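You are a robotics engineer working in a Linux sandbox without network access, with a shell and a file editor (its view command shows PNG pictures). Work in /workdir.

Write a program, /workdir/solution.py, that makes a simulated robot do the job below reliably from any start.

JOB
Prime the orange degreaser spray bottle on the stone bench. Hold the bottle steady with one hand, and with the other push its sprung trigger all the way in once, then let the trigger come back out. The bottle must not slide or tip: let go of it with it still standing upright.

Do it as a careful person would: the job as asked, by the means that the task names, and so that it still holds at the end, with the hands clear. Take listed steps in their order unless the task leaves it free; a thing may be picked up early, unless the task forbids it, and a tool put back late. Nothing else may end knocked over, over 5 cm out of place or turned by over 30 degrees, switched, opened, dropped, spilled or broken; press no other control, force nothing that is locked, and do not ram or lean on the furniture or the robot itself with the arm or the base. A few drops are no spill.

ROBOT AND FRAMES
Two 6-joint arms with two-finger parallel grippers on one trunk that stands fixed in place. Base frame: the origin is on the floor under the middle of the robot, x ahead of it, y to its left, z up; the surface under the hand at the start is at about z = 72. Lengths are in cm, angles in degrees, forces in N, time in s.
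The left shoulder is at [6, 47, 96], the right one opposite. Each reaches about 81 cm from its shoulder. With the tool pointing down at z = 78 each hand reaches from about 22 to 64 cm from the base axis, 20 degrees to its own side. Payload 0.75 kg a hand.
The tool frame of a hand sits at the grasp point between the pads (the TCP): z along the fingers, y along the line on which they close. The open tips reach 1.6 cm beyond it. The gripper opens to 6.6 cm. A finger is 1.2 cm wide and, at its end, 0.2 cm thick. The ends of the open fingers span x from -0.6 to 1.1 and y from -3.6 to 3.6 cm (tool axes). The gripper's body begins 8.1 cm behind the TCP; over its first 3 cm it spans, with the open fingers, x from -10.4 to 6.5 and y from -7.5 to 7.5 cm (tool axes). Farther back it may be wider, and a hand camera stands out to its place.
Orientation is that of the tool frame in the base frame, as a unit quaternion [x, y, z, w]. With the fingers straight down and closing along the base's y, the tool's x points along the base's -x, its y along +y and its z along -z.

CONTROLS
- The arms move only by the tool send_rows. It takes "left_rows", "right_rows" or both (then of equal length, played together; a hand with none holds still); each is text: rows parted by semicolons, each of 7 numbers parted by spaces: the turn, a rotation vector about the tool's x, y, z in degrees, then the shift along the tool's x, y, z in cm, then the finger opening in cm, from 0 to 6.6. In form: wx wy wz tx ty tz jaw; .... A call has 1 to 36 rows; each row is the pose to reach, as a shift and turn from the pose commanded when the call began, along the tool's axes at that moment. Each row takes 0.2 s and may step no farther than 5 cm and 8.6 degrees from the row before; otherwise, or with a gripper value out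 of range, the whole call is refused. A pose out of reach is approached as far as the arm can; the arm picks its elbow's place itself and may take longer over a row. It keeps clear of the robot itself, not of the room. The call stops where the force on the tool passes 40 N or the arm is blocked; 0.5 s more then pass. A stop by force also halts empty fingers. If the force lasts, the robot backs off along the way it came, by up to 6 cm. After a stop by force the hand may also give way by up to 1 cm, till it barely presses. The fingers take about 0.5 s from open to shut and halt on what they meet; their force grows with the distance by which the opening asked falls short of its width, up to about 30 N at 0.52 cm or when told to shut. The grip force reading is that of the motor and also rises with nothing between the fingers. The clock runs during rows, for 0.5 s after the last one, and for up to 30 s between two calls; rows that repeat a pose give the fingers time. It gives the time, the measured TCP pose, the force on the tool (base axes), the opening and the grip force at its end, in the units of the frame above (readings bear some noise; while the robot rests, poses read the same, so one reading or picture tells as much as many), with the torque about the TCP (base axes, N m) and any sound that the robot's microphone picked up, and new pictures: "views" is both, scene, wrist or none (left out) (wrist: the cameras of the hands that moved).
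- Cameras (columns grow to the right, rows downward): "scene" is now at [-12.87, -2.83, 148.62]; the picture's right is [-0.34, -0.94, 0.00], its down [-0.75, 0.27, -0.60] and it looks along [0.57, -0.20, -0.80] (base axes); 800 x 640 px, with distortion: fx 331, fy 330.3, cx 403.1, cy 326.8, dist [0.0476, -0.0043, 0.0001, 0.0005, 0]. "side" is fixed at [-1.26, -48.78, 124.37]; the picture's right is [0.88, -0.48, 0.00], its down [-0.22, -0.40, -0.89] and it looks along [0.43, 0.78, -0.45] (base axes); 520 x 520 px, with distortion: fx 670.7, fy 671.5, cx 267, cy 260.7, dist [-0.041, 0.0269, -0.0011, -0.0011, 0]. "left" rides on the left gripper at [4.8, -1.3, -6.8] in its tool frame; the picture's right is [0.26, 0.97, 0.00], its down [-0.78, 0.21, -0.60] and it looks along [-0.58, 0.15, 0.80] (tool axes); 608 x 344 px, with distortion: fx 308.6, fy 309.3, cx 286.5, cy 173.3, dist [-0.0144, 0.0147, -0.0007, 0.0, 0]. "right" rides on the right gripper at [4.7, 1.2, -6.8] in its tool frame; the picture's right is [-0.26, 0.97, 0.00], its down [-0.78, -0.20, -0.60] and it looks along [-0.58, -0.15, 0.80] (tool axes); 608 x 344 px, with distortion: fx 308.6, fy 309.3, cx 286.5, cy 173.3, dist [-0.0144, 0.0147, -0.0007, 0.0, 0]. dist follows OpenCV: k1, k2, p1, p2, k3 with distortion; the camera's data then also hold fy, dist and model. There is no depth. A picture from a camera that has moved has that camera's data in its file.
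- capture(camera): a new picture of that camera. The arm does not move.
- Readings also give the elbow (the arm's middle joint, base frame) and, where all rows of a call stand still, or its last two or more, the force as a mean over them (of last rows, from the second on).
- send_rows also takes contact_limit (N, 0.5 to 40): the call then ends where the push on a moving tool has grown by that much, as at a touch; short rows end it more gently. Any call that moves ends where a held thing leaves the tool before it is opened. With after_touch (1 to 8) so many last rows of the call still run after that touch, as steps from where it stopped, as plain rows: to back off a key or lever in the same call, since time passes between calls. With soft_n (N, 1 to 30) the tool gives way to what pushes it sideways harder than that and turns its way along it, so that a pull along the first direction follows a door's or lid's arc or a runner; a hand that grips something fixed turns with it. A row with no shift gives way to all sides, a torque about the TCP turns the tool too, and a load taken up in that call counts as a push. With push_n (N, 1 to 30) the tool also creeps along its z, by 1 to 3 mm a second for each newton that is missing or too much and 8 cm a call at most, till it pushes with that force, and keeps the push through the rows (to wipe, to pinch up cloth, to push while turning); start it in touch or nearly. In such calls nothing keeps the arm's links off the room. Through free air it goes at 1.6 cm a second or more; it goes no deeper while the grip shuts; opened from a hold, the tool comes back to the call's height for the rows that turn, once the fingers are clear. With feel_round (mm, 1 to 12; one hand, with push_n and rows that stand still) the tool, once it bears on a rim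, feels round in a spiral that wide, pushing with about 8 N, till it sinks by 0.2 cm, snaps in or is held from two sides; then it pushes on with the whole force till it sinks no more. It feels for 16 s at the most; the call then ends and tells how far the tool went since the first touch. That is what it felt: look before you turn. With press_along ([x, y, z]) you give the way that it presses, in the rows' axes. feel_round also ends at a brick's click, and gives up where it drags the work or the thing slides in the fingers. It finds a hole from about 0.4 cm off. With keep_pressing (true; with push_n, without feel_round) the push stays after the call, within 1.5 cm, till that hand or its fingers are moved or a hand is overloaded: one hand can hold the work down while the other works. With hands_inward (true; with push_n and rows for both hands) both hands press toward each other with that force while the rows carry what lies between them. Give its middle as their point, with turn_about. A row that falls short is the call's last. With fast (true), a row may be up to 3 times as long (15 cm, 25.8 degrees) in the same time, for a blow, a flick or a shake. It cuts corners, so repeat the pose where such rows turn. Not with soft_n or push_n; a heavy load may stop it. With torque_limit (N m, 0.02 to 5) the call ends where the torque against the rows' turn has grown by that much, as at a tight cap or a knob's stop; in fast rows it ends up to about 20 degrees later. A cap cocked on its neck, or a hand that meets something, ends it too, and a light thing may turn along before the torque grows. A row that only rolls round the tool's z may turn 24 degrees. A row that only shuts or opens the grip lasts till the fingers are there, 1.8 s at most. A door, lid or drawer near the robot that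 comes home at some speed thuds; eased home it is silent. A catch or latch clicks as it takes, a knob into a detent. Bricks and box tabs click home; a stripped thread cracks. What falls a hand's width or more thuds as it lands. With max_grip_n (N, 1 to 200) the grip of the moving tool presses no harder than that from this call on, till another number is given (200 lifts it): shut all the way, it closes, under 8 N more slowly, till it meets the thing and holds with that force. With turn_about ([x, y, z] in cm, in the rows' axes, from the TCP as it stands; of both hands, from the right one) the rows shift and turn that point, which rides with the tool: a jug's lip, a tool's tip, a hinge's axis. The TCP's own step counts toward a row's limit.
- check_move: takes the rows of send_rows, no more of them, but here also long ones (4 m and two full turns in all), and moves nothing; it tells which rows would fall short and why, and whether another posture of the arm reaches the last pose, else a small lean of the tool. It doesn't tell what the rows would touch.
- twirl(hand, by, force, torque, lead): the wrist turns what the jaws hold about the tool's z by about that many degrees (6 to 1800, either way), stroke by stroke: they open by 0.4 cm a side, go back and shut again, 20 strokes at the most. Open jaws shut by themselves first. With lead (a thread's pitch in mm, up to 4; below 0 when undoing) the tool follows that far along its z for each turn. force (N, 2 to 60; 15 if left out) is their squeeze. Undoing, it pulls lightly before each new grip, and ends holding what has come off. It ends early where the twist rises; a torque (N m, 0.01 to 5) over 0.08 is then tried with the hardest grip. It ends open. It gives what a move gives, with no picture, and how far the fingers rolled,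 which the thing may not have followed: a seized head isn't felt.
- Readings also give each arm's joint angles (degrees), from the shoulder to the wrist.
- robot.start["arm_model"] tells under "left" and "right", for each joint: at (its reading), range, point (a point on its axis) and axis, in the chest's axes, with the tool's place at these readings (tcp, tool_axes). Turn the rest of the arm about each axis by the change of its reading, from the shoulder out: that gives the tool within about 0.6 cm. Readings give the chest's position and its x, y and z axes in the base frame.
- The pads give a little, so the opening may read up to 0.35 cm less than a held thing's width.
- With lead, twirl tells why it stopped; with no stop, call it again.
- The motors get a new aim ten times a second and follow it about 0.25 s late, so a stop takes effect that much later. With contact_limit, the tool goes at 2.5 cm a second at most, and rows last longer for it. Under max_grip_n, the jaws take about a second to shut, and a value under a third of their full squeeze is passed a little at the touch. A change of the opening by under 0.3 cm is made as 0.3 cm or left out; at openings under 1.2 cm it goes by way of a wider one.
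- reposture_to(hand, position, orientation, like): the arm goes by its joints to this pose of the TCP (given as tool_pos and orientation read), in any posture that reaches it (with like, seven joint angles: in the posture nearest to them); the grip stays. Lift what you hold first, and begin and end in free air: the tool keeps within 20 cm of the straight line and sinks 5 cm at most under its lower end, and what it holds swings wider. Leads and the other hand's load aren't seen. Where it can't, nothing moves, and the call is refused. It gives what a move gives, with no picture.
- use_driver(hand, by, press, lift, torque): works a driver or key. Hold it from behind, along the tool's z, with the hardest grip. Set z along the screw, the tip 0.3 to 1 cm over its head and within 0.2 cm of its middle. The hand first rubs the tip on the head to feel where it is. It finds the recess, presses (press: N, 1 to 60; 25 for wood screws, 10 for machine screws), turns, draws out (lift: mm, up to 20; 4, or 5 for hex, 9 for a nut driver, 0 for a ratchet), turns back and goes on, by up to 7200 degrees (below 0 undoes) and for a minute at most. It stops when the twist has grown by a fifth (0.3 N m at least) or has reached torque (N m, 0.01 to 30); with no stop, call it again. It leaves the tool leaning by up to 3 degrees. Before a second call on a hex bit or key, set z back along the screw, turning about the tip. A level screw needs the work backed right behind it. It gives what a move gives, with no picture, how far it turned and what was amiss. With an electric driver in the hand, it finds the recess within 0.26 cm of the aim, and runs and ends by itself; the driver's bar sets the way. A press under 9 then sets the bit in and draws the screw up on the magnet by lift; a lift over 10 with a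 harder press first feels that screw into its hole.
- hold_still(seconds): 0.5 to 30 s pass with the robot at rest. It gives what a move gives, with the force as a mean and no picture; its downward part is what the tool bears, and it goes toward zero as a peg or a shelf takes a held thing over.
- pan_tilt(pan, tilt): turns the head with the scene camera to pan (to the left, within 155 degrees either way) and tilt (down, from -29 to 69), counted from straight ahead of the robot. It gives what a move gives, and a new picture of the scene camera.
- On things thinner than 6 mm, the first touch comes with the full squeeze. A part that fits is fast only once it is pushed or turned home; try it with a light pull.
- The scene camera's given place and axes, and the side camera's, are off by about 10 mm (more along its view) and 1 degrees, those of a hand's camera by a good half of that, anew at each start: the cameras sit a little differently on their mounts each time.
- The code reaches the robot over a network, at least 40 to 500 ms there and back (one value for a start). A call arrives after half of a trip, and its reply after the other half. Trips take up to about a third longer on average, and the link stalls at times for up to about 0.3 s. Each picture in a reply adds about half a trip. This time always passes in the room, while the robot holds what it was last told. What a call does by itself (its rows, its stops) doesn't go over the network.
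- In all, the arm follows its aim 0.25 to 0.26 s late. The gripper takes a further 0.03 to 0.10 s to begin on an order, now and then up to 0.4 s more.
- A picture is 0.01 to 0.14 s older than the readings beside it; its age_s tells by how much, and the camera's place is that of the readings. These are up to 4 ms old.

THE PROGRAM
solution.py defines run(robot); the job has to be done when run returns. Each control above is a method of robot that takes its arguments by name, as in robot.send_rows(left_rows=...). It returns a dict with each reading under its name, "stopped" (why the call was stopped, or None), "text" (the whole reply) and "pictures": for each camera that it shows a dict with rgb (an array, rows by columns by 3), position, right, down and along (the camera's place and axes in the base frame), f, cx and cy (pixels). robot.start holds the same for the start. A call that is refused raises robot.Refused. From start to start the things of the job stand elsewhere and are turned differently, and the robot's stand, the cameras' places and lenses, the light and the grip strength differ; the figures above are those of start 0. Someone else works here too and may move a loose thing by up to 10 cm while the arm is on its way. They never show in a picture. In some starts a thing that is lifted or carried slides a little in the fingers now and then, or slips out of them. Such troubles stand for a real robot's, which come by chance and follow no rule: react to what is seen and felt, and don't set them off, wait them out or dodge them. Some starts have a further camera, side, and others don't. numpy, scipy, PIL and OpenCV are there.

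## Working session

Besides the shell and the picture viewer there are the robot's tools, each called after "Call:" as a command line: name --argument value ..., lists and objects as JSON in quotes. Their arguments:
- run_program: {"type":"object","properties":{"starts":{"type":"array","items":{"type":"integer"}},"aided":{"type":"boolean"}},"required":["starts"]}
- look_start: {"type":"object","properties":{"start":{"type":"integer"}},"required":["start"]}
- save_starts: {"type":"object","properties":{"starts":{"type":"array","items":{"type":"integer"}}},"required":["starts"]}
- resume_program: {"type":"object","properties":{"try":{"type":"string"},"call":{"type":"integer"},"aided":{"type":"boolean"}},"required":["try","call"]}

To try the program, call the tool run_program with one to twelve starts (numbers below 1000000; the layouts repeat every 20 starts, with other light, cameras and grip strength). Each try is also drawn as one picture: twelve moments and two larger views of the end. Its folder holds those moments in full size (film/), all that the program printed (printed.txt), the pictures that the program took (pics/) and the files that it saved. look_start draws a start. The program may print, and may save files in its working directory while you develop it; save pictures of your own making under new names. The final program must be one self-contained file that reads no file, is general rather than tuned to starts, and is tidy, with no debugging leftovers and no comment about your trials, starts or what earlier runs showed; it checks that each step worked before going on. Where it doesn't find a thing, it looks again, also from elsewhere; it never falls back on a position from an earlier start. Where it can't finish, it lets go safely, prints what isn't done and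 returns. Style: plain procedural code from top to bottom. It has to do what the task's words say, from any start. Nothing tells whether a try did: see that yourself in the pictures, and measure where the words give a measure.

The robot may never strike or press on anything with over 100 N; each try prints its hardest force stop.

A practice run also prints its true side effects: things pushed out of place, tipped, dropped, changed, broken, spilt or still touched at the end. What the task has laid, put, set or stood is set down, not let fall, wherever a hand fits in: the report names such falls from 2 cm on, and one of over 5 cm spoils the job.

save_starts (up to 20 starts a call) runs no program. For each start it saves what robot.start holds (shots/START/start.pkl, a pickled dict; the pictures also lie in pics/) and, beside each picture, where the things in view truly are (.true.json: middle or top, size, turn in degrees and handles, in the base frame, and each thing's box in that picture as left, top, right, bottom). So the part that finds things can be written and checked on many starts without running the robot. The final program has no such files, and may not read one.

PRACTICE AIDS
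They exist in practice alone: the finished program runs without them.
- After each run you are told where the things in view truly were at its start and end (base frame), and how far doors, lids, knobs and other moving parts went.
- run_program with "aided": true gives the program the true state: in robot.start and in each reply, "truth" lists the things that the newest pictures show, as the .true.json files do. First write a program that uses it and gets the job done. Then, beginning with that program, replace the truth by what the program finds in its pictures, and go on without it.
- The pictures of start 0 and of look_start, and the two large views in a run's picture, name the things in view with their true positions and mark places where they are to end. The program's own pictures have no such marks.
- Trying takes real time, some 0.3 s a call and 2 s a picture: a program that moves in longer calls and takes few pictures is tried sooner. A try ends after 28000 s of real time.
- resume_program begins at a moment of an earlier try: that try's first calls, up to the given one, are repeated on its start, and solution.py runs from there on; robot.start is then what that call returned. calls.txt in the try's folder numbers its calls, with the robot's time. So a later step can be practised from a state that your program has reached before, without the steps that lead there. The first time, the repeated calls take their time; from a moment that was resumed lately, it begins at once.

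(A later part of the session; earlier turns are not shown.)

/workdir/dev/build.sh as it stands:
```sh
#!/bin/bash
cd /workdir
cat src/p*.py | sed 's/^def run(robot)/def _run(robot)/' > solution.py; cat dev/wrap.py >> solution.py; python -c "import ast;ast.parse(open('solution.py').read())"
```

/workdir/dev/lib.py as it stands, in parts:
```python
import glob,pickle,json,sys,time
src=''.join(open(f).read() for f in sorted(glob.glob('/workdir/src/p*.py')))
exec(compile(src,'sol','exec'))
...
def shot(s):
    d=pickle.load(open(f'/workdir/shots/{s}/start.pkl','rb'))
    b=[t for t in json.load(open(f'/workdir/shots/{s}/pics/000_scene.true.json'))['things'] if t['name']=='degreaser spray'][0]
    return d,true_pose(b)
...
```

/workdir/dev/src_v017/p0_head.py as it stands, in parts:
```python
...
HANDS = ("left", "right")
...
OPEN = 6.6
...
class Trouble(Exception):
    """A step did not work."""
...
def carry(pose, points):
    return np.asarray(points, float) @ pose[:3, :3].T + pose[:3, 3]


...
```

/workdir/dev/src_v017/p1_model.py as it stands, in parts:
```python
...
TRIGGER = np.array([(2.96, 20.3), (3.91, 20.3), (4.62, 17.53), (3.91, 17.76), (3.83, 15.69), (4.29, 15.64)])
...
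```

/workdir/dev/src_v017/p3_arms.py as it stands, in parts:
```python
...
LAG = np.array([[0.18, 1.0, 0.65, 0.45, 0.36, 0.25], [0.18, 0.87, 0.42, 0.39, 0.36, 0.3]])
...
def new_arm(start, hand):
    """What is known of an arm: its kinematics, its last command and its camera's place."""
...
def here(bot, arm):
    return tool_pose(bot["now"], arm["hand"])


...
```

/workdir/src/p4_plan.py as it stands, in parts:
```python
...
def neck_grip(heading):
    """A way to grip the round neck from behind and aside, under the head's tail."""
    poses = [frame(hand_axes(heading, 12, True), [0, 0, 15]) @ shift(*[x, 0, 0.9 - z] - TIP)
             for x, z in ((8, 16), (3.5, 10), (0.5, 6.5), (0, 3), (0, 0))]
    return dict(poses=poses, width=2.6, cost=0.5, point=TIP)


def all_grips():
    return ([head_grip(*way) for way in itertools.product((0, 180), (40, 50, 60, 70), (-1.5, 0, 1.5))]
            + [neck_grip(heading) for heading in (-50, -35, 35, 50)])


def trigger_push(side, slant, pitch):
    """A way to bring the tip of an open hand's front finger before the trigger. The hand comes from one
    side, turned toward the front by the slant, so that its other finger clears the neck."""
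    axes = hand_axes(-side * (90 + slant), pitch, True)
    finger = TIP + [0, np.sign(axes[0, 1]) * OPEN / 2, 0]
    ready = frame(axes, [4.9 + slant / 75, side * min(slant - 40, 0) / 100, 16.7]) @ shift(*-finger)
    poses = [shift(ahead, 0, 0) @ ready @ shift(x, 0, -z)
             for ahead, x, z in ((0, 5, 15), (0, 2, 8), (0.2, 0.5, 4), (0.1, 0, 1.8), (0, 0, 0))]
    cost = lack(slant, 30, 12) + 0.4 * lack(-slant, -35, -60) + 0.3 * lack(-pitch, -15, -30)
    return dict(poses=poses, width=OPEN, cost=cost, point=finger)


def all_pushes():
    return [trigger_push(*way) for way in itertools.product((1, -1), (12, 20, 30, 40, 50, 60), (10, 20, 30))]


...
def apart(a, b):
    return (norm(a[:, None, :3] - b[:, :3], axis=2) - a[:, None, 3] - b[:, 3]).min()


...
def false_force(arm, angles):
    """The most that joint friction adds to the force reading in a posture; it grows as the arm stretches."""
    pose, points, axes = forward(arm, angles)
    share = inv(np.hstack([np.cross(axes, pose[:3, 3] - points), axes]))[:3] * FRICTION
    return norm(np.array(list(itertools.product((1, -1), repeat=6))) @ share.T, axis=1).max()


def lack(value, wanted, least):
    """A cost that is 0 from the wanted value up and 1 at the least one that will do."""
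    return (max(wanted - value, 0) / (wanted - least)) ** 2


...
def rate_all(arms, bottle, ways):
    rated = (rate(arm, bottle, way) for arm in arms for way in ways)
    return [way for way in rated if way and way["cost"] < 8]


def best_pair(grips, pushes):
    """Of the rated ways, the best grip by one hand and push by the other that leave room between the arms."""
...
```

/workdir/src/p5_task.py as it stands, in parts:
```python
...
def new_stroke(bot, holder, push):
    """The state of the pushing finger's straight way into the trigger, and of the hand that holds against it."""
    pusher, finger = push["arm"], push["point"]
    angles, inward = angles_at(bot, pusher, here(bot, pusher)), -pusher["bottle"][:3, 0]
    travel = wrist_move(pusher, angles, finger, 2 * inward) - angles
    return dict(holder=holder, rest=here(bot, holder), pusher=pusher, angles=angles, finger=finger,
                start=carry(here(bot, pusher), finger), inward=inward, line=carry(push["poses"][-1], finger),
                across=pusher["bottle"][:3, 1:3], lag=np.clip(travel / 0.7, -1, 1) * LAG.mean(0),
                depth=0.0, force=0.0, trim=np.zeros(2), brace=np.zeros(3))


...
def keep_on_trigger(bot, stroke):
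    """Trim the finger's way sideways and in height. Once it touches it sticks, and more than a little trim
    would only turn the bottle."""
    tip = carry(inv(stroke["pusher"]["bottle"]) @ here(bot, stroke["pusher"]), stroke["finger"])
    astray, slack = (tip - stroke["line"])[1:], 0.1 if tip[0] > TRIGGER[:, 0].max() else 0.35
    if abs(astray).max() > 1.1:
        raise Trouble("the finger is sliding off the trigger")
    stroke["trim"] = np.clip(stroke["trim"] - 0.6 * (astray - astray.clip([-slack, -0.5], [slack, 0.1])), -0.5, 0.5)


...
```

Call:
run_program --starts '[7857,7010,5052,378,399,242,309,9017,9006,9008,9002,9004]' --aided true

```text
start 7857: the program ran to its end; ended at 155 s after 86 calls; force stops 0; side effects: none; picture: runs/019_start7857/film.png
truly, at the start (base frame, cm): degreaser spray middle [40.9, 6.3, 83.2], turned 15.0 degrees; degreaser spray trigger middle [37.9, 5.5, 90.0], turned to -0.0 degrees (shut 0.0, open 20.0); cover bolt middle [55.0, 30.4, 72.4], turned -26.0 degrees; cover bolt middle [57.0, 37.4, 72.4], turned 51.0 degrees; flywheel nut middle [62.5, 33.5, 72.5], turned -70.0 degrees; bent holding rod middle [63.9, 25.6, 72.3], turned -152.0 degrees; flat screwdriver middle [64.8, 11.0, 73.1], turned -24.0 degrees; puller bolt middle [75.5, 22.5, 77.9], turned to 0.0 degrees (shut 0.0, open 1440.0); puller spindle middle [75.5, 22.5, 75.6], slid to 0.0 (shut 0.0, open 0.6); small ring spanner middle [64.9, 1.8, 72.4], turned 157.0 degrees; flywheel puller middle [75.5, 22.5, 74.0], turned -90.0 degrees; pliers middle [61.7, -1.8, 72.8], turned 160.0 degrees; long ring spanner middle [67.7, 3.2, 72.4], turned 156.0 degrees; short t-spanner middle [73.2, 16.4, 73.0], turned -117.0 degrees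; magneto cover middle [71.0, 49.3, 74.6], turned -104.0 degrees; long t-spanner middle [72.5, 14.2, 72.7], turned -115.0 degrees
truly, at the end (base frame, cm): degreaser spray middle [40.7, 6.0, 83.2], turned 20.0 degrees; degreaser spray trigger middle [37.8, 5.0, 90.0], turned to -0.0 degrees (shut 0.0, open 20.0)
truly, parts that move: degreaser spray trigger turns from 0 (shut) to 20 (open) degrees: -0 at the start, -0 to 20 on the way, -0 at the end; puller bolt turns from 0 (shut) to 1440 (open) degrees: 0 at the start, 0 to 0 on the way, 0 at the end; puller spindle slides from 0 (shut) to 6 (open) mm: 0 at the start, 0 to 0 on the way, 0 at the end
Primed. The bottle stands upright, 0.1 cm from where it was found.

start 7010: the program ran to its end; ended at 173 s after 93 calls; force stops 0; side effects: none; picture: runs/019_start7010/film.png
truly, at the start (base frame, cm): degreaser spray middle [36.4, 0.7, 83.2], turned 38.0 degrees; degreaser spray trigger middle [34.0, -1.2, 90.0], turned to -0.0 degrees (shut 0.0, open 20.0); cover bolt middle [50.0, 30.4, 72.4], turned -26.0 degrees; flat screwdriver middle [59.8, 11.0, 73.1], turned -24.0 degrees; bent holding rod middle [58.9, 25.6, 72.3], turned -152.0 degrees; cover bolt middle [52.0, 37.4, 72.4], turned 51.0 degrees; pliers middle [56.7, -1.8, 72.8], turned 160.0 degrees; flywheel nut middle [57.5, 33.5, 72.5], turned -70.0 degrees; small ring spanner middle [59.9, 1.8, 72.4], turned 157.0 degrees; long ring spanner middle [62.7, 3.2, 72.4], turned 156.0 degrees; puller bolt middle [70.5, 22.5, 77.9], turned to 0.0 degrees (shut 0.0, open 1440.0); puller spindle middle [70.5, 22.5, 75.6], slid to 0.0 (shut 0.0, open 0.6); short t-spanner middle [68.2, 16.4, 73.0], turned -117.0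 degrees; flywheel puller middle [70.5, 22.5, 74.0], turned -90.0 degrees; long t-spanner middle [67.5, 14.2, 72.7], turned -115.0 degrees
truly, at the end (base frame, cm): degreaser spray middle [36.4, 0.7, 83.2], turned 38.0 degrees; degreaser spray trigger middle [34.0, -1.2, 90.0], turned to -0.0 degrees (shut 0.0, open 20.0); cover bolt middle [50.0, 30.4, 72.4], turned -26.0 degrees; cover bolt middle [52.0, 37.4, 72.4], turned 51.0 degrees
truly, parts that move: degreaser spray trigger turns from 0 (shut) to 20 (open) degrees: -0 at the start, -0 to 20 on the way, -0 at the end; puller bolt turns from 0 (shut) to 1440 (open) degrees: 0 at the start, 0 to 0 on the way, 0 at the end; puller spindle slides from 0 (shut) to 6 (open) mm: 0 at the start, 0 to 0 on the way, 0 at the end
Primed. The bottle stands upright, 0.1 cm from where it was found.

start 5052: the program ran to its end; ended at 136 s after 82 calls; force stops 0; side effects: none; picture: runs/019_start5052/film.png
truly, at the start (base frame, cm): degreaser spray middle [35.2, 5.7, 83.2], turned -42.0 degrees; degreaser spray trigger middle [32.9, 7.7, 90.0], turned to -0.0 degrees (shut 0.0, open 20.0); cover bolt middle [50.0, 25.4, 72.4], turned -26.0 degrees; cover bolt middle [52.0, 32.4, 72.4], turned 51.0 degrees; flywheel nut middle [57.5, 28.5, 72.5], turned -70.0 degrees; bent holding rod middle [58.9, 20.6, 72.3], turned -152.0 degrees; flat screwdriver middle [59.8, 6.0, 73.1], turned -24.0 degrees; pliers middle [56.7, -6.8, 72.8], turned 160.0 degrees; small ring spanner middle [59.8, -3.3, 72.4], turned 157.0 degrees; puller bolt middle [70.5, 17.5, 77.9], turned to 0.0 degrees (shut 0.0, open 1440.0); long ring spanner middle [62.7, -1.8, 72.4], turned 156.0 degrees; puller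 spindle middle [70.5, 17.5, 75.6], slid to 0.0 (shut 0.0, open 0.6); flywheel puller middle [70.5, 17.5, 74.0], turned -90.0 degrees; short t-spanner middle [68.2, 11.4, 73.0], turned -117.0 degrees; long t-spanner middle [67.5, 9.1, 72.7], turned -115.0 degrees; magneto cover middle [66.0, 44.3, 74.6], turned -104.0 degrees
truly, at the end (base frame, cm): degreaser spray middle [35.2, 5.6, 83.2], turned -42.0 degrees; degreaser spray trigger middle [32.9, 7.7, 90.0], turned to -0.0 degrees (shut 0.0, open 20.0); cover bolt middle [52.0, 32.4, 72.4], turned 51.0 degrees; cover bolt middle [50.0, 25.4, 72.4], turned -26.0 degrees
truly, parts that move: degreaser spray trigger turns from 0 (shut) to 20 (open) degrees: -0 at the start, -0 to 20 on the way, -0 at the end; puller bolt turns from 0 (shut) to 1440 (open) degrees: 0 at the start, 0 to 0 on the way, 0 at the end; puller spindle slides from 0 (shut) to 6 (open) mm: 0 at the start, 0 to 0 on the way, 0 at the end
Primed. The bottle stands upright, 0.0 cm from where it was found.

start 378: the program ran to its end; ended at 155 s after 82 calls; force stops 0; side effects: none; picture: runs/019_start378/film.png
truly, at the start (base frame, cm): degreaser spray middle [34.5, -3.0, 83.2], turned 43.0 degrees; degreaser spray trigger middle [32.3, -5.1, 90.0], turned to -0.0 degrees (shut 0.0, open 20.0); cover bolt middle [50.0, 20.4, 72.4], turned -26.0 degrees; pliers middle [56.7, -11.8, 72.8], turned 160.0 degrees; small ring spanner middle [59.8, -8.3, 72.4], turned 157.0 degrees; cover bolt middle [52.0, 27.4, 72.4], turned 51.0 degrees; long ring spanner middle [62.7, -6.8, 72.4], turned 156.0 degrees; flat screwdriver middle [59.8, 1.0, 73.1], turned -24.0 degrees; flywheel nut middle [57.5,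 23.5, 72.5], turned -70.0 degrees; bent holding rod middle [58.9, 15.6, 72.3], turned -152.0 degrees; puller bolt middle [70.5, 12.5, 77.9], turned to 0.0 degrees (shut 0.0, open 1440.0); puller spindle middle [70.5, 12.5, 75.6], slid to 0.0 (shut 0.0, open 0.6)
truly, at the end (base frame, cm): degreaser spray middle [34.5, -2.9, 83.2], turned 43.0 degrees; degreaser spray trigger middle [32.2, -5.0, 90.0], turned to -0.0 degrees (shut 0.0, open 20.0); cover bolt middle [50.6, 53.9, 72.4], turned -9.0 degrees; cover bolt middle [52.0, 27.4, 72.4], turned 51.0 degrees
truly, parts that move: degreaser spray trigger turns from 0 (shut) to 20 (open) degrees: -0 at the start, -0 to 20 on the way, -0 at the end; puller bolt turns from 0 (shut) to 1440 (open) degrees: 0 at the start, 0 to 0 on the way, 0 at the end; puller spindle slides from 0 (shut) to 6 (open) mm: 0 at the start, 0 to 0 on the way, 0 at the end
Primed. The bottle stands upright, 0.1 cm from where it was found.

start 399: the program ran to its end; ended at 158 s after 94 calls; force stops 0; side effects: none; picture: runs/019_start399/film.png
truly, at the start (base frame, cm): degreaser spray middle [41.2, 10.8, 83.2], turned 118.0 degrees; degreaser spray trigger middle [42.6, 8.1, 90.0], turned to -0.0 degrees (shut 0.0, open 20.0); pliers middle [56.7, -6.8, 72.8], turned 160.0 degrees; small ring spanner middle [59.8, -3.3, 72.4], turned 157.0 degrees; flat screwdriver middle [59.8, 6.0, 73.1], turned -24.0 degrees; cover bolt middle [50.0, 25.4, 72.4], turned -26.0 degrees; long ring spanner middle [62.7, -1.8, 72.4], turned 156.0 degrees; cover bolt middle [52.0, 32.4, 72.4], turned 51.0 degrees; flywheel nut middle [57.5, 28.5, 72.5], turned -70.0 degrees; bent holding rod middle [58.9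, 20.6, 72.3], turned -152.0 degrees; long t-spanner middle [67.5, 9.1, 72.7], turned -115.0 degrees; short t-spanner middle [68.2, 11.4, 73.0], turned -117.0 degrees; puller bolt middle [70.5, 17.5, 77.9], turned to 0.0 degrees (shut 0.0, open 1440.0)
truly, at the end (base frame, cm): degreaser spray middle [41.1, 10.9, 83.2], turned 117.0 degrees; degreaser spray trigger middle [42.5, 8.2, 90.0], turned to -0.0 degrees (shut 0.0, open 20.0); cover bolt middle [52.0, 32.4, 72.4], turned 51.0 degrees; cover bolt middle [50.0, 25.4, 72.4], turned -26.0 degrees
truly, parts that move: degreaser spray trigger turns from 0 (shut) to 20 (open) degrees: -0 at the start, -0 to 20 on the way, -0 at the end; puller bolt turns from 0 (shut) to 1440 (open) degrees: 0 at the start, 0 to 0 on the way, 0 at the end; puller spindle slides from 0 (shut) to 6 (open) mm: 0 at the start, 0 to 0 on the way, 0 at the end
Primed. The bottle stands upright, 0.1 cm from where it was found.

start 242: the program ran to its end; ended at 144 s after 89 calls; force stops 0; side effects: none; picture: runs/019_start242/film.png
truly, at the start (base frame, cm): degreaser spray middle [46.7, 8.9, 83.2], turned -78.0 degrees; degreaser spray trigger middle [46.1, 11.9, 90.0], turned to -0.0 degrees (shut 0.0, open 20.0); cover bolt middle [55.0, 30.4, 72.4], turned -26.0 degrees; cover bolt middle [57.0, 37.4, 72.4], turned 51.0 degrees; flat screwdriver middle [64.8, 11.0, 73.1], turned -24.0 degrees; flywheel nut middle [62.5, 33.5, 72.5], turned -70.0 degrees; bent holding rod middle [63.9, 25.6, 72.3], turned -152.0 degrees; pliers middle [61.7, -1.8, 72.8], turned 160.0 degrees; small ring spanner middle [64.9, 1.8, 72.4], turned 157.0 degrees; long ring spanner middle [67.7, 3.2, 72.4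], turned 156.0 degrees; puller bolt middle [75.5, 22.5, 77.9], turned to 0.0 degrees (shut 0.0, open 1440.0); puller spindle middle [75.5, 22.5, 75.6], slid to 0.0 (shut 0.0, open 0.6); flywheel puller middle [75.5, 22.5, 74.0], turned -90.0 degrees; short t-spanner middle [73.2, 16.4, 73.0], turned -117.0 degrees
truly, at the end (base frame, cm): degreaser spray middle [46.7, 9.0, 83.2], turned -78.0 degrees; degreaser spray trigger middle [46.1, 12.0, 90.0], turned to -0.0 degrees (shut 0.0, open 20.0)
truly, parts that move: degreaser spray trigger turns from 0 (shut) to 20 (open) degrees: -0 at the start, -0 to 20 on the way, -0 at the end; puller bolt turns from 0 (shut) to 1440 (open) degrees: 0 at the start, 0 to 0 on the way, 0 at the end; puller spindle slides from 0 (shut) to 6 (open) mm: 0 at the start, 0 to 0 on the way, 0 at the end
Primed. The bottle stands upright, 0.2 cm from where it was found.

start 309: the program ran to its end; ended at 149 s after 84 calls; force stops 0; side effects: none; picture: runs/019_start309/film.png
truly, at the start (base frame, cm): degreaser spray middle [42.7, 11.6, 83.2], turned 122.0 degrees; degreaser spray trigger middle [44.4, 9.0, 90.0], turned to -0.0 degrees (shut 0.0, open 20.0); cover bolt middle [50.0, 30.4, 72.4], turned -26.0 degrees; cover bolt middle [52.0, 37.4, 72.4], turned 51.0 degrees; pliers middle [56.7, -1.8, 72.8], turned 160.0 degrees; flywheel nut middle [57.5, 33.5, 72.5], turned -70.0 degrees; bent holding rod middle [58.9, 25.6, 72.3], turned -152.0 degrees; small ring spanner middle [59.9, 1.8, 72.4], turned 157.0 degrees; flat screwdriver middle [59.8, 11.0, 73.1], turned -24.0 degrees; long ring spanner middle [62.7, 3.2, 72.4], turned 156.0 degrees; puller bolt middle [70.5, 22.5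, 77.9], turned to 0.0 degrees (shut 0.0, open 1440.0); puller spindle middle [70.5, 22.5, 75.6], slid to 0.0 (shut 0.0, open 0.6); magneto cover middle [66.0, 49.3, 74.6], turned -104.0 degrees; flywheel puller middle [70.5, 22.5, 74.0], turned -90.0 degrees; short t-spanner middle [68.2, 16.4, 73.0], turned -117.0 degrees
truly, at the end (base frame, cm): degreaser spray middle [42.6, 11.7, 83.2], turned 122.0 degrees; degreaser spray trigger middle [44.3, 9.1, 90.0], turned to -0.0 degrees (shut 0.0, open 20.0); cover bolt middle [50.0, 30.4, 72.4], turned -26.0 degrees; cover bolt middle [52.0, 37.4, 72.4], turned 51.0 degrees
truly, parts that move: degreaser spray trigger turns from 0 (shut) to 20 (open) degrees: -0 at the start, -0 to 20 on the way, -0 at the end; puller bolt turns from 0 (shut) to 1440 (open) degrees: 0 at the start, 0 to 0 on the way, 0 at the end; puller spindle slides from 0 (shut) to 6 (open) mm: 0 at the start, 0 to 0 on the way, 0 at the end
Primed. The bottle stands upright, 0.2 cm from where it was found.

start 9017: the program ran to its end; ended at 167 s after 90 calls; force stops 0; side effects: none; picture: runs/019_start9017/film.png
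truly, at the start (base frame, cm): degreaser spray middle [40.9, 6.3, 83.2], turned 15.0 degrees; degreaser spray trigger middle [37.9, 5.5, 90.0], turned to -0.0 degrees (shut 0.0, open 20.0); cover bolt middle [55.0, 30.4, 72.4], turned -26.0 degrees; cover bolt middle [57.1, 37.4, 72.4], turned 51.0 degrees; flywheel nut middle [62.5, 33.5, 72.5], turned -70.0 degrees; bent holding rod middle [63.9, 25.6, 72.3], turned -152.0 degrees; flat screwdriver middle [64.8, 11.0, 73.1], turned -24.0 degrees; puller bolt middle [75.5, 22.5, 77.9], turned to 0.0 degrees (shut 0.0, open 1440.0); puller spindle middle [75.5, 22.5, 75.6], slid to 0.0 (shut 0.0, open 0.6); pliers middle [61.7, -1.8, 72.8], turned 160.0 degrees; flywheel puller middle [75.5, 22.5, 74.0], turned -90.0 degrees
truly, at the end (base frame, cm): degreaser spray middle [40.9, 6.2, 83.2], turned 15.0 degrees; degreaser spray trigger middle [37.9, 5.4, 90.0], turned to -0.0 degrees (shut 0.0, open 20.0)
truly, parts that move: degreaser spray trigger turns from 0 (shut) to 20 (open) degrees: -0 at the start, -0 to 20 on the way, -0 at the end; puller bolt turns from 0 (shut) to 1440 (open) degrees: 0 at the start, 0 to 0 on the way, 0 at the end; puller spindle slides from 0 (shut) to 6 (open) mm: 0 at the start, 0 to 0 on the way, 0 at the end
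Primed. The bottle stands upright, 0.1 cm from where it was found.

start 9006: the program ran to its end; ended at 140 s after 87 calls; force stops 0; side effects: none; picture: runs/019_start9006/film.png
truly, at the start (base frame, cm): degreaser spray middle [37.4, 2.1, 83.2], turned 47.0 degrees; degreaser spray trigger middle [35.3, -0.2, 90.0], turned to -0.0 degrees (shut 0.0, open 20.0); pliers middle [51.7, -11.8, 72.8], turned 160.0 degrees; small ring spanner middle [54.9, -8.2, 72.4], turned 157.0 degrees; flat screwdriver middle [54.8, 1.0, 73.1], turned -24.0 degrees; long ring spanner middle [57.7, -6.8, 72.4], turned 156.0 degrees; cover bolt middle [45.0, 20.4, 72.4], turned -26.0 degrees; cover bolt middle [47.0, 27.4, 72.4], turned 51.0 degrees; flywheel nut middle [52.5, 23.5, 72.5], turned -70.0 degrees; bent holding rod middle [53.9, 15.6, 72.3], turned -152.0 degrees; long t-spanner middle [62.5, 4.2, 72.7], turned -115.0 degrees; short t-spanner middle [63.2, 6.4, 73.0], turned -117.0 degrees; puller bolt middle [65.5, 12.5, 77.9], turned to 0.0 degrees (shut 0.0, open 1440.0); puller spindle middle [65.5, 12.5, 75.6], slid to 0.0 (shut 0.0, open 0.6); magneto cover middle [61.0, 39.3, 74.6], turned -104.0 degrees; flywheel puller middle [65.5, 12.5, 74.0], turned -90.0 degrees
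truly, at the end (base frame, cm): degreaser spray middle [37.4, 2.1, 83.2], turned 47.0 degrees; degreaser spray trigger middle [35.3, -0.1, 90.0], turned to -0.0 degrees (shut 0.0, open 20.0); cover bolt middle [45.6, 53.9, 72.4], turned -9.0 degrees; cover bolt middle [47.0, 27.4, 72.4], turned 51.0 degrees; cover bolt middle [45.0, 20.4, 72.4], turned -26.0 degrees; cover bolt middle [50.0, 56.8, 72.4], turned -49.0 degrees
truly, parts that move: degreaser spray trigger turns from 0 (shut) to 20 (open) degrees: -0 at the start, -0 to 20 on the way, -0 at the end; puller bolt turns from 0 (shut) to 1440 (open) degrees: 0 at the start, 0 to 0 on the way, 0 at the end; puller spindle slides from 0 (shut) to 6 (open) mm: 0 at the start, 0 to 0 on the way, 0 at the end
Primed. The bottle stands upright, 0.1 cm from where it was found.

start 9008: the program ran to its end; ended at 127 s after 79 calls; force stops 0; side effects: none; picture: runs/019_start9008/film.png
truly, at the start (base frame, cm): degreaser spray middle [39.5, -10.1, 83.2], turned -51.0 degrees; degreaser spray trigger middle [37.6, -7.7, 90.0], turned to -0.0 degrees (shut 0.0, open 20.0); pliers middle [61.7, -11.8, 72.8], turned 160.0 degrees; small ring spanner middle [64.8, -8.3, 72.4], turned 157.0 degrees; cover bolt middle [55.0, 20.4, 72.4], turned -26.0 degrees
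truly, at the end (base frame, cm): degreaser spray middle [39.5, -10.2, 83.2], turned -52.0 degrees; degreaser spray trigger middle [37.6, -7.8, 90.0], turned to -0.0 degrees (shut 0.0, open 20.0)
truly, parts that move: degreaser spray trigger turns from 0 (shut) to 20 (open) degrees: -0 at the start, -0 to 20 on the way, -0 at the end; puller bolt turns from 0 (shut) to 1440 (open) degrees: 0 at the start, 0 to 0 on the way, 0 at the end
Primed. The bottle stands upright, 0.0 cm from where it was found.

start 9002: the program ran to its end; ended at 145 s after 87 calls; force stops 0; side effects: none; picture: runs/019_start9002/film.png
truly, at the start (base frame, cm): degreaser spray middle [46.7, 8.9, 83.2], turned -78.0 degrees; degreaser spray trigger middle [46.1, 11.9, 90.0], turned to -0.0 degrees (shut 0.0, open 20.0); cover bolt middle [55.0, 30.4, 72.4], turned -26.0 degrees; cover bolt middle [57.0, 37.4, 72.4], turned 51.0 degrees; flywheel nut middle [62.5, 33.5, 72.5], turned -70.0 degrees; bent holding rod middle [63.9, 25.6, 72.3], turned -152.0 degrees; flat screwdriver middle [64.8, 11.0, 73.1], turned -24.0 degrees; pliers middle [61.7, -1.8, 72.8], turned 160.0 degrees; small ring spanner middle [64.9, 1.8, 72.4], turned 157.0 degrees; long ring spanner middle [67.7, 3.2, 72.4], turned 156.0 degrees; puller bolt middle [75.5, 22.5, 77.9], turned to 0.0 degrees (shut 0.0, open 1440.0)
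truly, at the end (base frame, cm): degreaser spray middle [46.7, 8.9, 83.2], turned -79.0 degrees; degreaser spray trigger middle [46.1, 11.9, 90.0], turned to -0.0 degrees (shut 0.0, open 20.0)
truly, parts that move: degreaser spray trigger turns from 0 (shut) to 20 (open) degrees: -0 at the start, -0 to 20 on the way, -0 at the end; puller bolt turns from 0 (shut) to 1440 (open) degrees: 0 at the start, 0 to 0 on the way, 0 at the end; puller spindle slides from 0 (shut) to 6 (open) mm: 0 at the start, 0 to 0 on the way, 0 at the end
Primed. The bottle stands upright, 0.2 cm from where it was found.

start 9004: the program ran to its end; ended at 169 s after 88 calls; force stops 0; side effects: none; picture: runs/019_start9004/film.png
truly, at the start (base frame, cm): degreaser spray middle [29.1, -3.8, 83.2], turned -134.0 degrees; degreaser spray trigger middle [31.2, -1.6, 90.0], turned to -0.0 degrees (shut 0.0, open 20.0); pliers middle [56.7, -11.8, 72.8], turned 160.0 degrees; small ring spanner middle [59.9, -8.2, 72.4], turned 157.0 degrees; long ring spanner middle [62.7, -6.8, 72.4], turned 156.0 degrees; cover bolt middle [50.0, 20.4, 72.4], turned -26.0 degrees; flat screwdriver middle [59.8, 1.0, 73.1], turned -24.0 degrees
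truly, at the end (base frame, cm): degreaser spray middle [29.1, -4.1, 83.2], turned -136.0 degrees; degreaser spray trigger middle [31.3, -1.9, 90.0], turned to -0.0 degrees (shut 0.0, open 20.0); cover bolt middle [50.6, 53.9, 72.4], turned -9.0 degrees; cover bolt middle [52.0, 27.4, 72.4], turned 51.0 degrees
truly, parts that move: degreaser spray trigger turns from 0 (shut) to 20 (open) degrees: -0 at the start, -0 to 20 on the way, -0 at the end; puller bolt turns from 0 (shut) to 1440 (open) degrees: 0 at the start, 0 to 0 on the way, 0 at the end
Primed. The bottle stands upright, 0.2 cm from where it was found.
```

```bash
cd /workdir/dev && python t41.py 019; python t11.py 019_start7857 | grep tip | cut -c1-150; python sum.py 019 | cut -c1-125
```

```text
019_242    N l  154 y -0.00 0.01 -0.08 -0.14 -0.14 -0.14 -> -0.36 | trim 0.00 -> 0.00 tz 0.04 z 16.1 yaw 0
019_309    H r  126 y -0.08 -0.15 0.09 0.07 0.12 0.18 0.20 0.20 0.20 0.20 -> 0.23 | trim 0.03 -> 0.03 tz -0.00 z 16.4 yaw 0
019_378    N r -137 y 0.02 0.05 0.08 0.24 0.23 -> 0.31 | trim -0.00 -> -0.00 tz 0.00 z 16.3 yaw 0
019_399    H r  134 y 0.19 0.31 0.26 0.20 0.18 0.25 0.23 0.23 0.24 -> 0.23 | trim -0.29 -> -0.29 tz -0.28 z 16.6 yaw 0
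019_5052   N l  136 y 0.10 0.16 0.15 0.28 0.27 -> 0.30 | trim -0.07 -> -0.07 tz 0.00 z 16.4 yaw 0
019_7010   N r -138 y 0.01 -0.02 0.08 0.28 0.38 -> 0.48 | trim -0.00 -> -0.50 tz -0.01 z 16.5 yaw -1
019_7857   N r -142 y 0.02 0.09 0.22 0.38 0.41 0.44 0.46 0.46 -> 0.48 | trim -0.23 -> -0.49 tz -0.10 z 16.6 yaw -5
019_9002   N l  153 y -0.12 -0.05 -0.16 -0.18 -0.20 -0.20 -> -0.19 | trim 0.03 -> 0.03 tz -0.09 z 16.6 yaw -1
019_9004   H l -128 y 0.02 -0.01 -0.03 -0.00 0.09 0.06 0.08 0.08 0.06 -> 0.07 | trim -0.00 -> -0.00 tz -0.07 z 16.4 yaw 0
019_9006   N r -136 y -0.16 -0.26 -0.14 -0.06 0.05 -> 0.07 | trim 0.12 -> 0.12 tz -0.07 z 16.6 yaw 0
019_9008   N l  136 y -0.00 -0.03 -0.04 0.03 0.04 -> 0.05 | trim -0.00 -> -0.00 tz -0.04 z 16.5 yaw -1
019_9017   N r -138 y -0.04 -0.04 0.04 0.33 0.34 0.34 0.32 0.31 -> 0.36 | trim 0.00 -> 0.00 tz -0.02 z 16.4 yaw -1
35 P 9 d0.40 f0.0 0.0 0.0] H 10 br [ 0.0 0.0 mv [ 0.00 0.00 0.00] tip [ 4.92 -0.09 16.80] q0.81 [ 0.05 0.86] -0.0 [ 0.0 0.1 0.0] 0 y15
37 P 11 d0.72 f0.0 0.0 0.0] H 10 br [ 0.1 0.0 mv [-0.01 -0.01 -0.01] tip [ 4.65 -0.22 16.83] q0.80 [ 0.28 0.85] -0.0 [ 0.0 0.1 0.0] 0 y15
39 P 8 d0.79 f1.2 0.1 -0.0] H 11 br [ 0.2 0.0 mv [-0.04 0.00 0.00] tip [ 4.61 -0.38 16.73] q0.78 [ 0.28 0.83] -0.0 [ -0.1 0.1 0.1] 0 y15
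41 P 6 d0.85 f2.6 0.1 -0.0] H 14 br [ 0.5 -0.0 mv [-0.06 0.03 0.00] tip [ 4.57 -0.41 16.79] q0.79 [ 0.46 0.82] -0.0 [ -0.1 0.1 0.1] 0 y15
43 P 11 d0.89 f4.1 0.1 -0.0] H 15 br [ 0.7 -0.2 mv [-0.06 0.04 0.00] tip [ 4.54 -0.44 16.81] q0.79 [ 0.58 0.80] -0.0 [ -0.1 0.1 0.1] 0 y15
45 P 9 d0.95 f5.4 0.2 -0.0] H 13 br [ 0.9 -0.4 mv [-0.05 0.03 0.00] tip [ 4.50 -0.46 16.83] q0.79 [ 0.72 0.82] 0.2 [ -0.1 0.1 0.1] 0 y15
47 P 10 d0.96 f7.1 0.2 -0.1] H 13 br [ 1.2 -0.5 mv [-0.04 0.03 -0.01] tip [ 4.47 -0.46 16.82] q0.79 [ 1.20 0.83] 0.7 [ -0.1 0.1 0.1] 0 y15
49 P 14 d0.98 f8.7 0.3 -0.1] H 14 br [ 1.3 -0.7 mv [-0.03 0.04 0.00] tip [ 4.43 -0.46 16.81] q0.79 [ 1.85 0.83] 1.3 [ -0.1 0.1 0.1] 0 y15
51 P 14 d1.02 f10.2 0.4 -0.1] H 18 br [ 1.4 -0.9 mv [-0.01 0.05 0.00] tip [ 4.36 -0.45 16.79] q0.78 [ 2.96 0.81] 2.7 [ 0.0 0.1 0.0] 0 y16
53 P 14 d1.10 f11.4 0.4 -0.1] H 19 br [ 1.3 -1.1 mv [ 0.03 0.06 -0.01] tip [ 4.21 -0.46 16.75] q0.79 [ 5.99 0.81] 5.3 [ 0.0 0.1 0.0] 0 y17
55 P 15 d1.21 f12.4 0.5 -0.1] H 25 br [ 1.2 -1.4 mv [ 0.08 0.07 0.00] tip [ 4.08 -0.45 16.73] q0.79 [ 8.30 0.81] 7.8 [ 0.1 0.2 0.0] 0 y17
57 P 18 d1.39 f12.9 0.5 -0.1] H 18 br [ 0.8 -1.7 mv [ 0.10 0.09 0.00] tip [ 3.88 -0.46 16.68] q0.79 [12.18 0.81] 11.5 [ 0.1 0.2 0.1] 0 y18
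59 P 20 d1.65 f12.7 0.5 -0.1] H 20 br [ 0.4 -2.1 mv [ 0.10 0.10 0.01] tip [ 3.59 -0.45 16.67] q0.79 [17.31 0.79] 16.7 [ 0.2 0.3 0.1] 1 y20
61 P 20 d1.86 f12.3 0.5 -0.1] H 33 br [ 0.1 -2.5 mv [ 0.09 0.08 0.01] tip [ 3.41 -0.47 16.65] q0.80 [20.68 0.79] 20.0 [ 0.2 0.3 0.1] 1 y20
63 P 24 d1.91 f13.0 0.5 -0.1] H 19 br [ -0.2 -2.7 mv [ 0.04 0.03 0.02] tip [ 3.41 -0.48 16.65] q0.79 [20.70 0.80] 20.0 [ 0.1 0.2 0.1] 1 y20
65 P 20 d1.98 f13.6 0.5 -0.1] H 23 br [ -0.1 -2.7 mv [-0.02 0.01 0.01] tip [ 3.40 -0.48 16.64] q0.80 [20.90 0.78] 20.0 [ 0.1 0.2 0.1] 1 y20
73 P 9 d-0.47 f0.9 0.0 -0.0] H 13 br [ -2.2 -0.6 mv [ 0.18 0.05 -0.02] tip [ 5.58 -0.41 16.20] q0.78 [-0.02 0.94] -0.0 [ 0.3 0.2 0.1] 0 y20
019_start242 move 0.2/0.1 tilt 1 yaw 0 w2.75 F come 21,18 push 25,20 back 22 q 0.76 0.74 jump 2.2 0.3 slant 64 y -0.36..0.01 
019_start309 move 0.1/0.1 tilt 1 yaw 1 w2.40 F come 14,18 push 20,28 back 20 q 0.76 0.78 jump 2.6 0.5 slant 36 y -0.15..0.23 
019_start378 move 0.2/0.1 tilt 1 yaw 1 w2.78 F come 15,12 push 22,21 back 18 q 0.73 0.73 jump 0.6 0.4 slant 47 y 0.05..0.32 z
019_start399 move 0.2/0.1 tilt 0 yaw 1 w2.38 F come 16,16 push 24,25 back 19 q 0.82 0.80 jump 3.9 0.4 slant 44 y 0.18..0.31 z
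019_start5052 move 0.2/0.1 tilt 1 yaw 1 w2.75 F come 16,14 push 21,22 back 19 q 0.79 0.79 jump 3.3 0.7 slant 46 y 0.15..0.32 
019_start7010 move 0.2/0.0 tilt 1 yaw 1 w2.76 F come 13,15 push 22,22 back 18 q 0.74 0.78 jump 1.4 0.3 slant 48 y -0.02..0.49
019_start7857 move 0.4/0.4 tilt 1 yaw 5 w2.75 F come 21,14 push 34,25 back 19 q 0.73 0.78 jump 3.4 0.4 slant 52 y 0.09..0.48 
019_start9002 move 0.2/0.0 tilt 1 yaw 1 w2.78 F come 21,19 push 21,25 back 22 q 0.77 0.77 jump 2.1 0.4 slant 63 y -0.20..-0.0
019_start9004 move 0.3/0.3 tilt 0 yaw 2 w2.38 F come 16,15 push 21,16 back 18 q 0.80 0.79 jump 2.2 0.8 slant 38 y -0.03..0.09
019_start9006 move 0.2/0.0 tilt 1 yaw 1 w2.79 F come 15,17 push 22,25 back 19 q 0.71 0.78 jump 3.3 0.9 slant 46 y -0.26..0.07
019_start9008 move 0.2/0.1 tilt 1 yaw 1 w2.73 F come 14,17 push 22,27 back 20 q 0.77 0.76 jump 1.2 0.4 slant 46 y -0.04..0.05
019_start9017 move 0.2/0.1 tilt 1 yaw 1 w2.76 F come 20,14 push 30,23 back 21 q 0.75 0.74 jump 3.9 0.4 slant 48 y -0.04..0.36
```

```bash
cd /workdir/dev && cat > t43.py <<'EOF'
from lib import *
from multiprocessing import Pool
cv2.setNumThreads(1)
def desc(w):
    z=w['poses'][-1][:3,2]; return '%s h%4.0f p%2.0f'%(w['arm']['hand'][0],np.degrees(np.arctan2(z[1],z[0])),np.degrees(np.arcsin(-z[2])))
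def one(s):
    d,B=shot(s); arms=[new_arm(d,h) for h in HANDS]; G=rate_all(arms,B,all_grips()); P=rate_all(arms,B,all_pushes()); o=['%2d'%s]
    for kind in ('H','N'):
        try:
            g,p=best_pair([g for g in G if (g['width']>2.5)==(kind=='N')],P); room=min(apart(g['balls'][-1],b) for b in p['balls'])
            o.append('%s %.2f (%s c%.2f ff%.0f; %s c%.2f; room %.1f)'%(kind,g['cost']+p['cost']+lack(room,3.5,1.5),desc(g),g['cost'],false_force(g['arm'],g['postures'][-1]),desc(p),p['cost'],room))
        except Trouble: o.append(kind+' none')
    return ' | '.join(o)
if __name__=='__main__':
    for r in Pool(2).map(one,range(20)): print(r)
EOF
python t43.py
```

```text
 0 | H 0.09 (l h   0 p60 c0.08 ff20; r h 120 p10 c0.00; room 3.3) | N 1.90 (l h -35 p12 c1.80 ff14; r h 130 p10 c0.02; room 2.9)
 1 | H 0.04 (l h   0 p70 c0.00 ff15; r h 130 p10 c0.04; room 4.0) | N 0.83 (l h -50 p12 c0.77 ff15; r h 130 p10 c0.04; room 3.2)
 2 | H none | N 1.41 (r h -35 p12 c0.78 ff19; l h 150 p10 c0.64; room 4.5)
 3 | H 2.95 (r h 180 p40 c2.09 ff28; l h 110 p10 c0.31; room 2.0) | N 1.27 (l h  35 p12 c0.77 ff16; r h 150 p10 c0.47; room 3.2)
 4 | H 0.02 (r h   0 p60 c0.00 ff15; l h-130 p10 c0.02; room 4.0) | N 0.81 (r h  50 p12 c0.77 ff14; l h-130 p10 c0.02; room 3.2)
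 5 | H 0.58 (r h   0 p40 c0.58 ff21; l h-120 p10 c0.00; room 3.5) | N 1.04 (r h  50 p12 c0.77 ff17; l h-130 p10 c0.25; room 3.2)
 6 | H 3.26 (r h 180 p60 c0.15 ff18; l h 102 p20 c1.70; room 1.1) | N 0.81 (l h  50 p12 c0.77 ff14; r h-130 p10 c0.02; room 3.2)
 7 | H 0.06 (l h   0 p60 c0.05 ff20; r h 120 p10 c0.00; room 3.3) | N 0.81 (l h -50 p12 c0.77 ff16; r h 130 p10 c0.02; room 3.2)
 8 | H 1.96 (r h   0 p40 c1.94 ff19; l h 130 p10 c0.02; room 3.9) | N 0.81 (r h -50 p12 c0.77 ff14; l h 130 p10 c0.02; room 3.2)
 9 | H 0.02 (l h   0 p60 c0.00 ff15; r h 130 p10 c0.02; room 4.0) | N 0.81 (l h -50 p12 c0.77 ff16; r h 130 p10 c0.02; room 3.2)
10 | H 3.00 (r h 180 p50 c0.26 ff17; l h 102 p20 c1.49; room 1.3) | N 0.81 (l h  50 p12 c0.77 ff15; r h-130 p10 c0.02; room 3.2)
11 | H 0.97 (l h 180 p70 c0.15 ff15; r h-120 p20 c0.51; room 2.4) | N 4.35 (l h  50 p12 c3.55 ff17; r h-130 p30 c0.78; room 3.2)
12 | H 3.58 (l h 180 p70 c0.15 ff18; r h-130 p30 c2.36; room 1.4) | N 0.81 (r h -50 p12 c0.77 ff16; l h 130 p10 c0.02; room 3.2)
13 | H 0.01 (r h   0 p60 c0.00 ff18; l h-120 p10 c0.00; room 3.3) | N 1.36 (r h  50 p12 c0.87 ff14; l h-120 p10 c0.00; room 2.1)
14 | H 0.71 (r h 180 p60 c0.64 ff19; l h 130 p10 c0.06; room 3.5) | N 0.85 (r h -50 p12 c0.77 ff15; l h 130 p10 c0.06; room 3.2)
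15 | H 0.36 (l h   0 p50 c0.18 ff21; r h 140 p20 c0.18; room 4.7) | N 1.10 (l h -35 p12 c0.92 ff20; r h 140 p20 c0.18; room 4.0)
16 | H 0.58 (r h   0 p60 c0.00 ff15; l h 150 p10 c0.58; room 5.7) | N 1.36 (r h -35 p12 c0.79 ff16; l h 150 p10 c0.58; room 4.5)
17 | H 0.94 (l h 180 p60 c0.66 ff21; r h-120 p10 c0.00; room 2.5) | N 0.99 (l h  50 p12 c0.77 ff18; r h-130 p20 c0.21; room 3.2)
18 | H 3.81 (r h 180 p70 c0.16 ff19; l h 130 p30 c2.57; room 1.4) | N 0.81 (l h  50 p12 c0.77 ff15; r h-130 p10 c0.02; room 3.2)
19 | H 0.05 (l h   0 p60 c0.00 ff15; r h 130 p10 c0.05; room 4.0) | N 0.84 (l h -50 p12 c0.77 ff16; r h 130 p10 c0.05; room 3.2)
```

```bash
cd /workdir && python - <<'EOF'
import glob
def rep(old,new):
    fs=[p for p in glob.glob('/workdir/src/p*.py') if old in open(p).read()]; assert len(fs)==1,(old,fs)
    s=open(fs[0]).read(); assert s.count(old)==1; open(fs[0],'w').write(s.replace(old,new))
rep('width=2.6, cost=0.5','width=2.6, cost=0.8')
rep('''    return dict(poses=poses, width=OPEN, cost=cost, point=finger)''','''    return dict(poses=poses, width=OPEN, cost=cost, point=finger, side=side)''')
rep('''    """Trim the finger's way sideways and in height. Once it touches it sticks, and more than a little trim
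    would only turn the bottle."""
    tip = carry(inv(stroke["pusher"]["bottle"]) @ here(bot, stroke["pusher"]), stroke["finger"])
    astray, slack = (tip - stroke["line"])[1:], 0.1 if tip[0] > TRIGGER[:, 0].max() else 0.35
    if abs(astray).max() > 1.1:
        raise Trouble("the finger is sliding off the trigger")
    stroke["trim"] = np.clip(stroke["trim"] - 0.6 * (astray - astray.clip([-slack, -0.5], [slack, 0.1])), -0.5, 0.5)
''','''    """Trim the finger's way toward its hand's side and in height. Once it touches it sticks, and a sideways trim
    would turn the bottle, so that is kept for when it nears an edge of the trigger."""
    tip = carry(inv(stroke["pusher"]["bottle"]) @ here(bot, stroke["pusher"]), stroke["finger"])
    astray = (tip - stroke["line"])[1:] * [stroke["side"], 1]
    if abs(astray).max() > 1.1:
        raise Trouble("the finger is sliding off the trigger")
    far, near = (-0.1, 0.1) if tip[0] > TRIGGER[:, 0].max() else (-0.6, 0.25)
    stroke["trim"] = np.clip(stroke["trim"] - 0.6 * (astray - astray.clip([far, -0.5], [near, 0.1])), -0.5, 0.5)
''')
rep('''                across=pusher["bottle"][:3, 1:3], lag=np.clip(travel / 0.7, -1, 1) * LAG.mean(0),
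                depth=0.0, force=0.0, trim=np.zeros(2), brace=np.zeros(3))
''','''                side=push["side"], across=pusher["bottle"][:3, 1:3] * [push["side"], 1],
                lag=np.clip(travel / 0.7, -1, 1) * LAG.mean(0),
                depth=0.0, force=0.0, trim=np.zeros(2), brace=np.zeros(3))
''')
EOF
cat src/p*.py | awk 'length>120'; bash dev/build.sh; cd dev; python - <<'EOF'
from lib import *
for side in (1,-1):
    w=trigger_push(side,20,10); print(side,w['poses'][0][:3,3],carry(w['poses'][-1],w['point']))
EOF
```

```text
1 [ 7.34 15.42 24.23] [ 5.17 -0.2  16.7 ]
-1 [  7.34 -15.42  24.23] [ 5.17  0.2  16.7 ]
```

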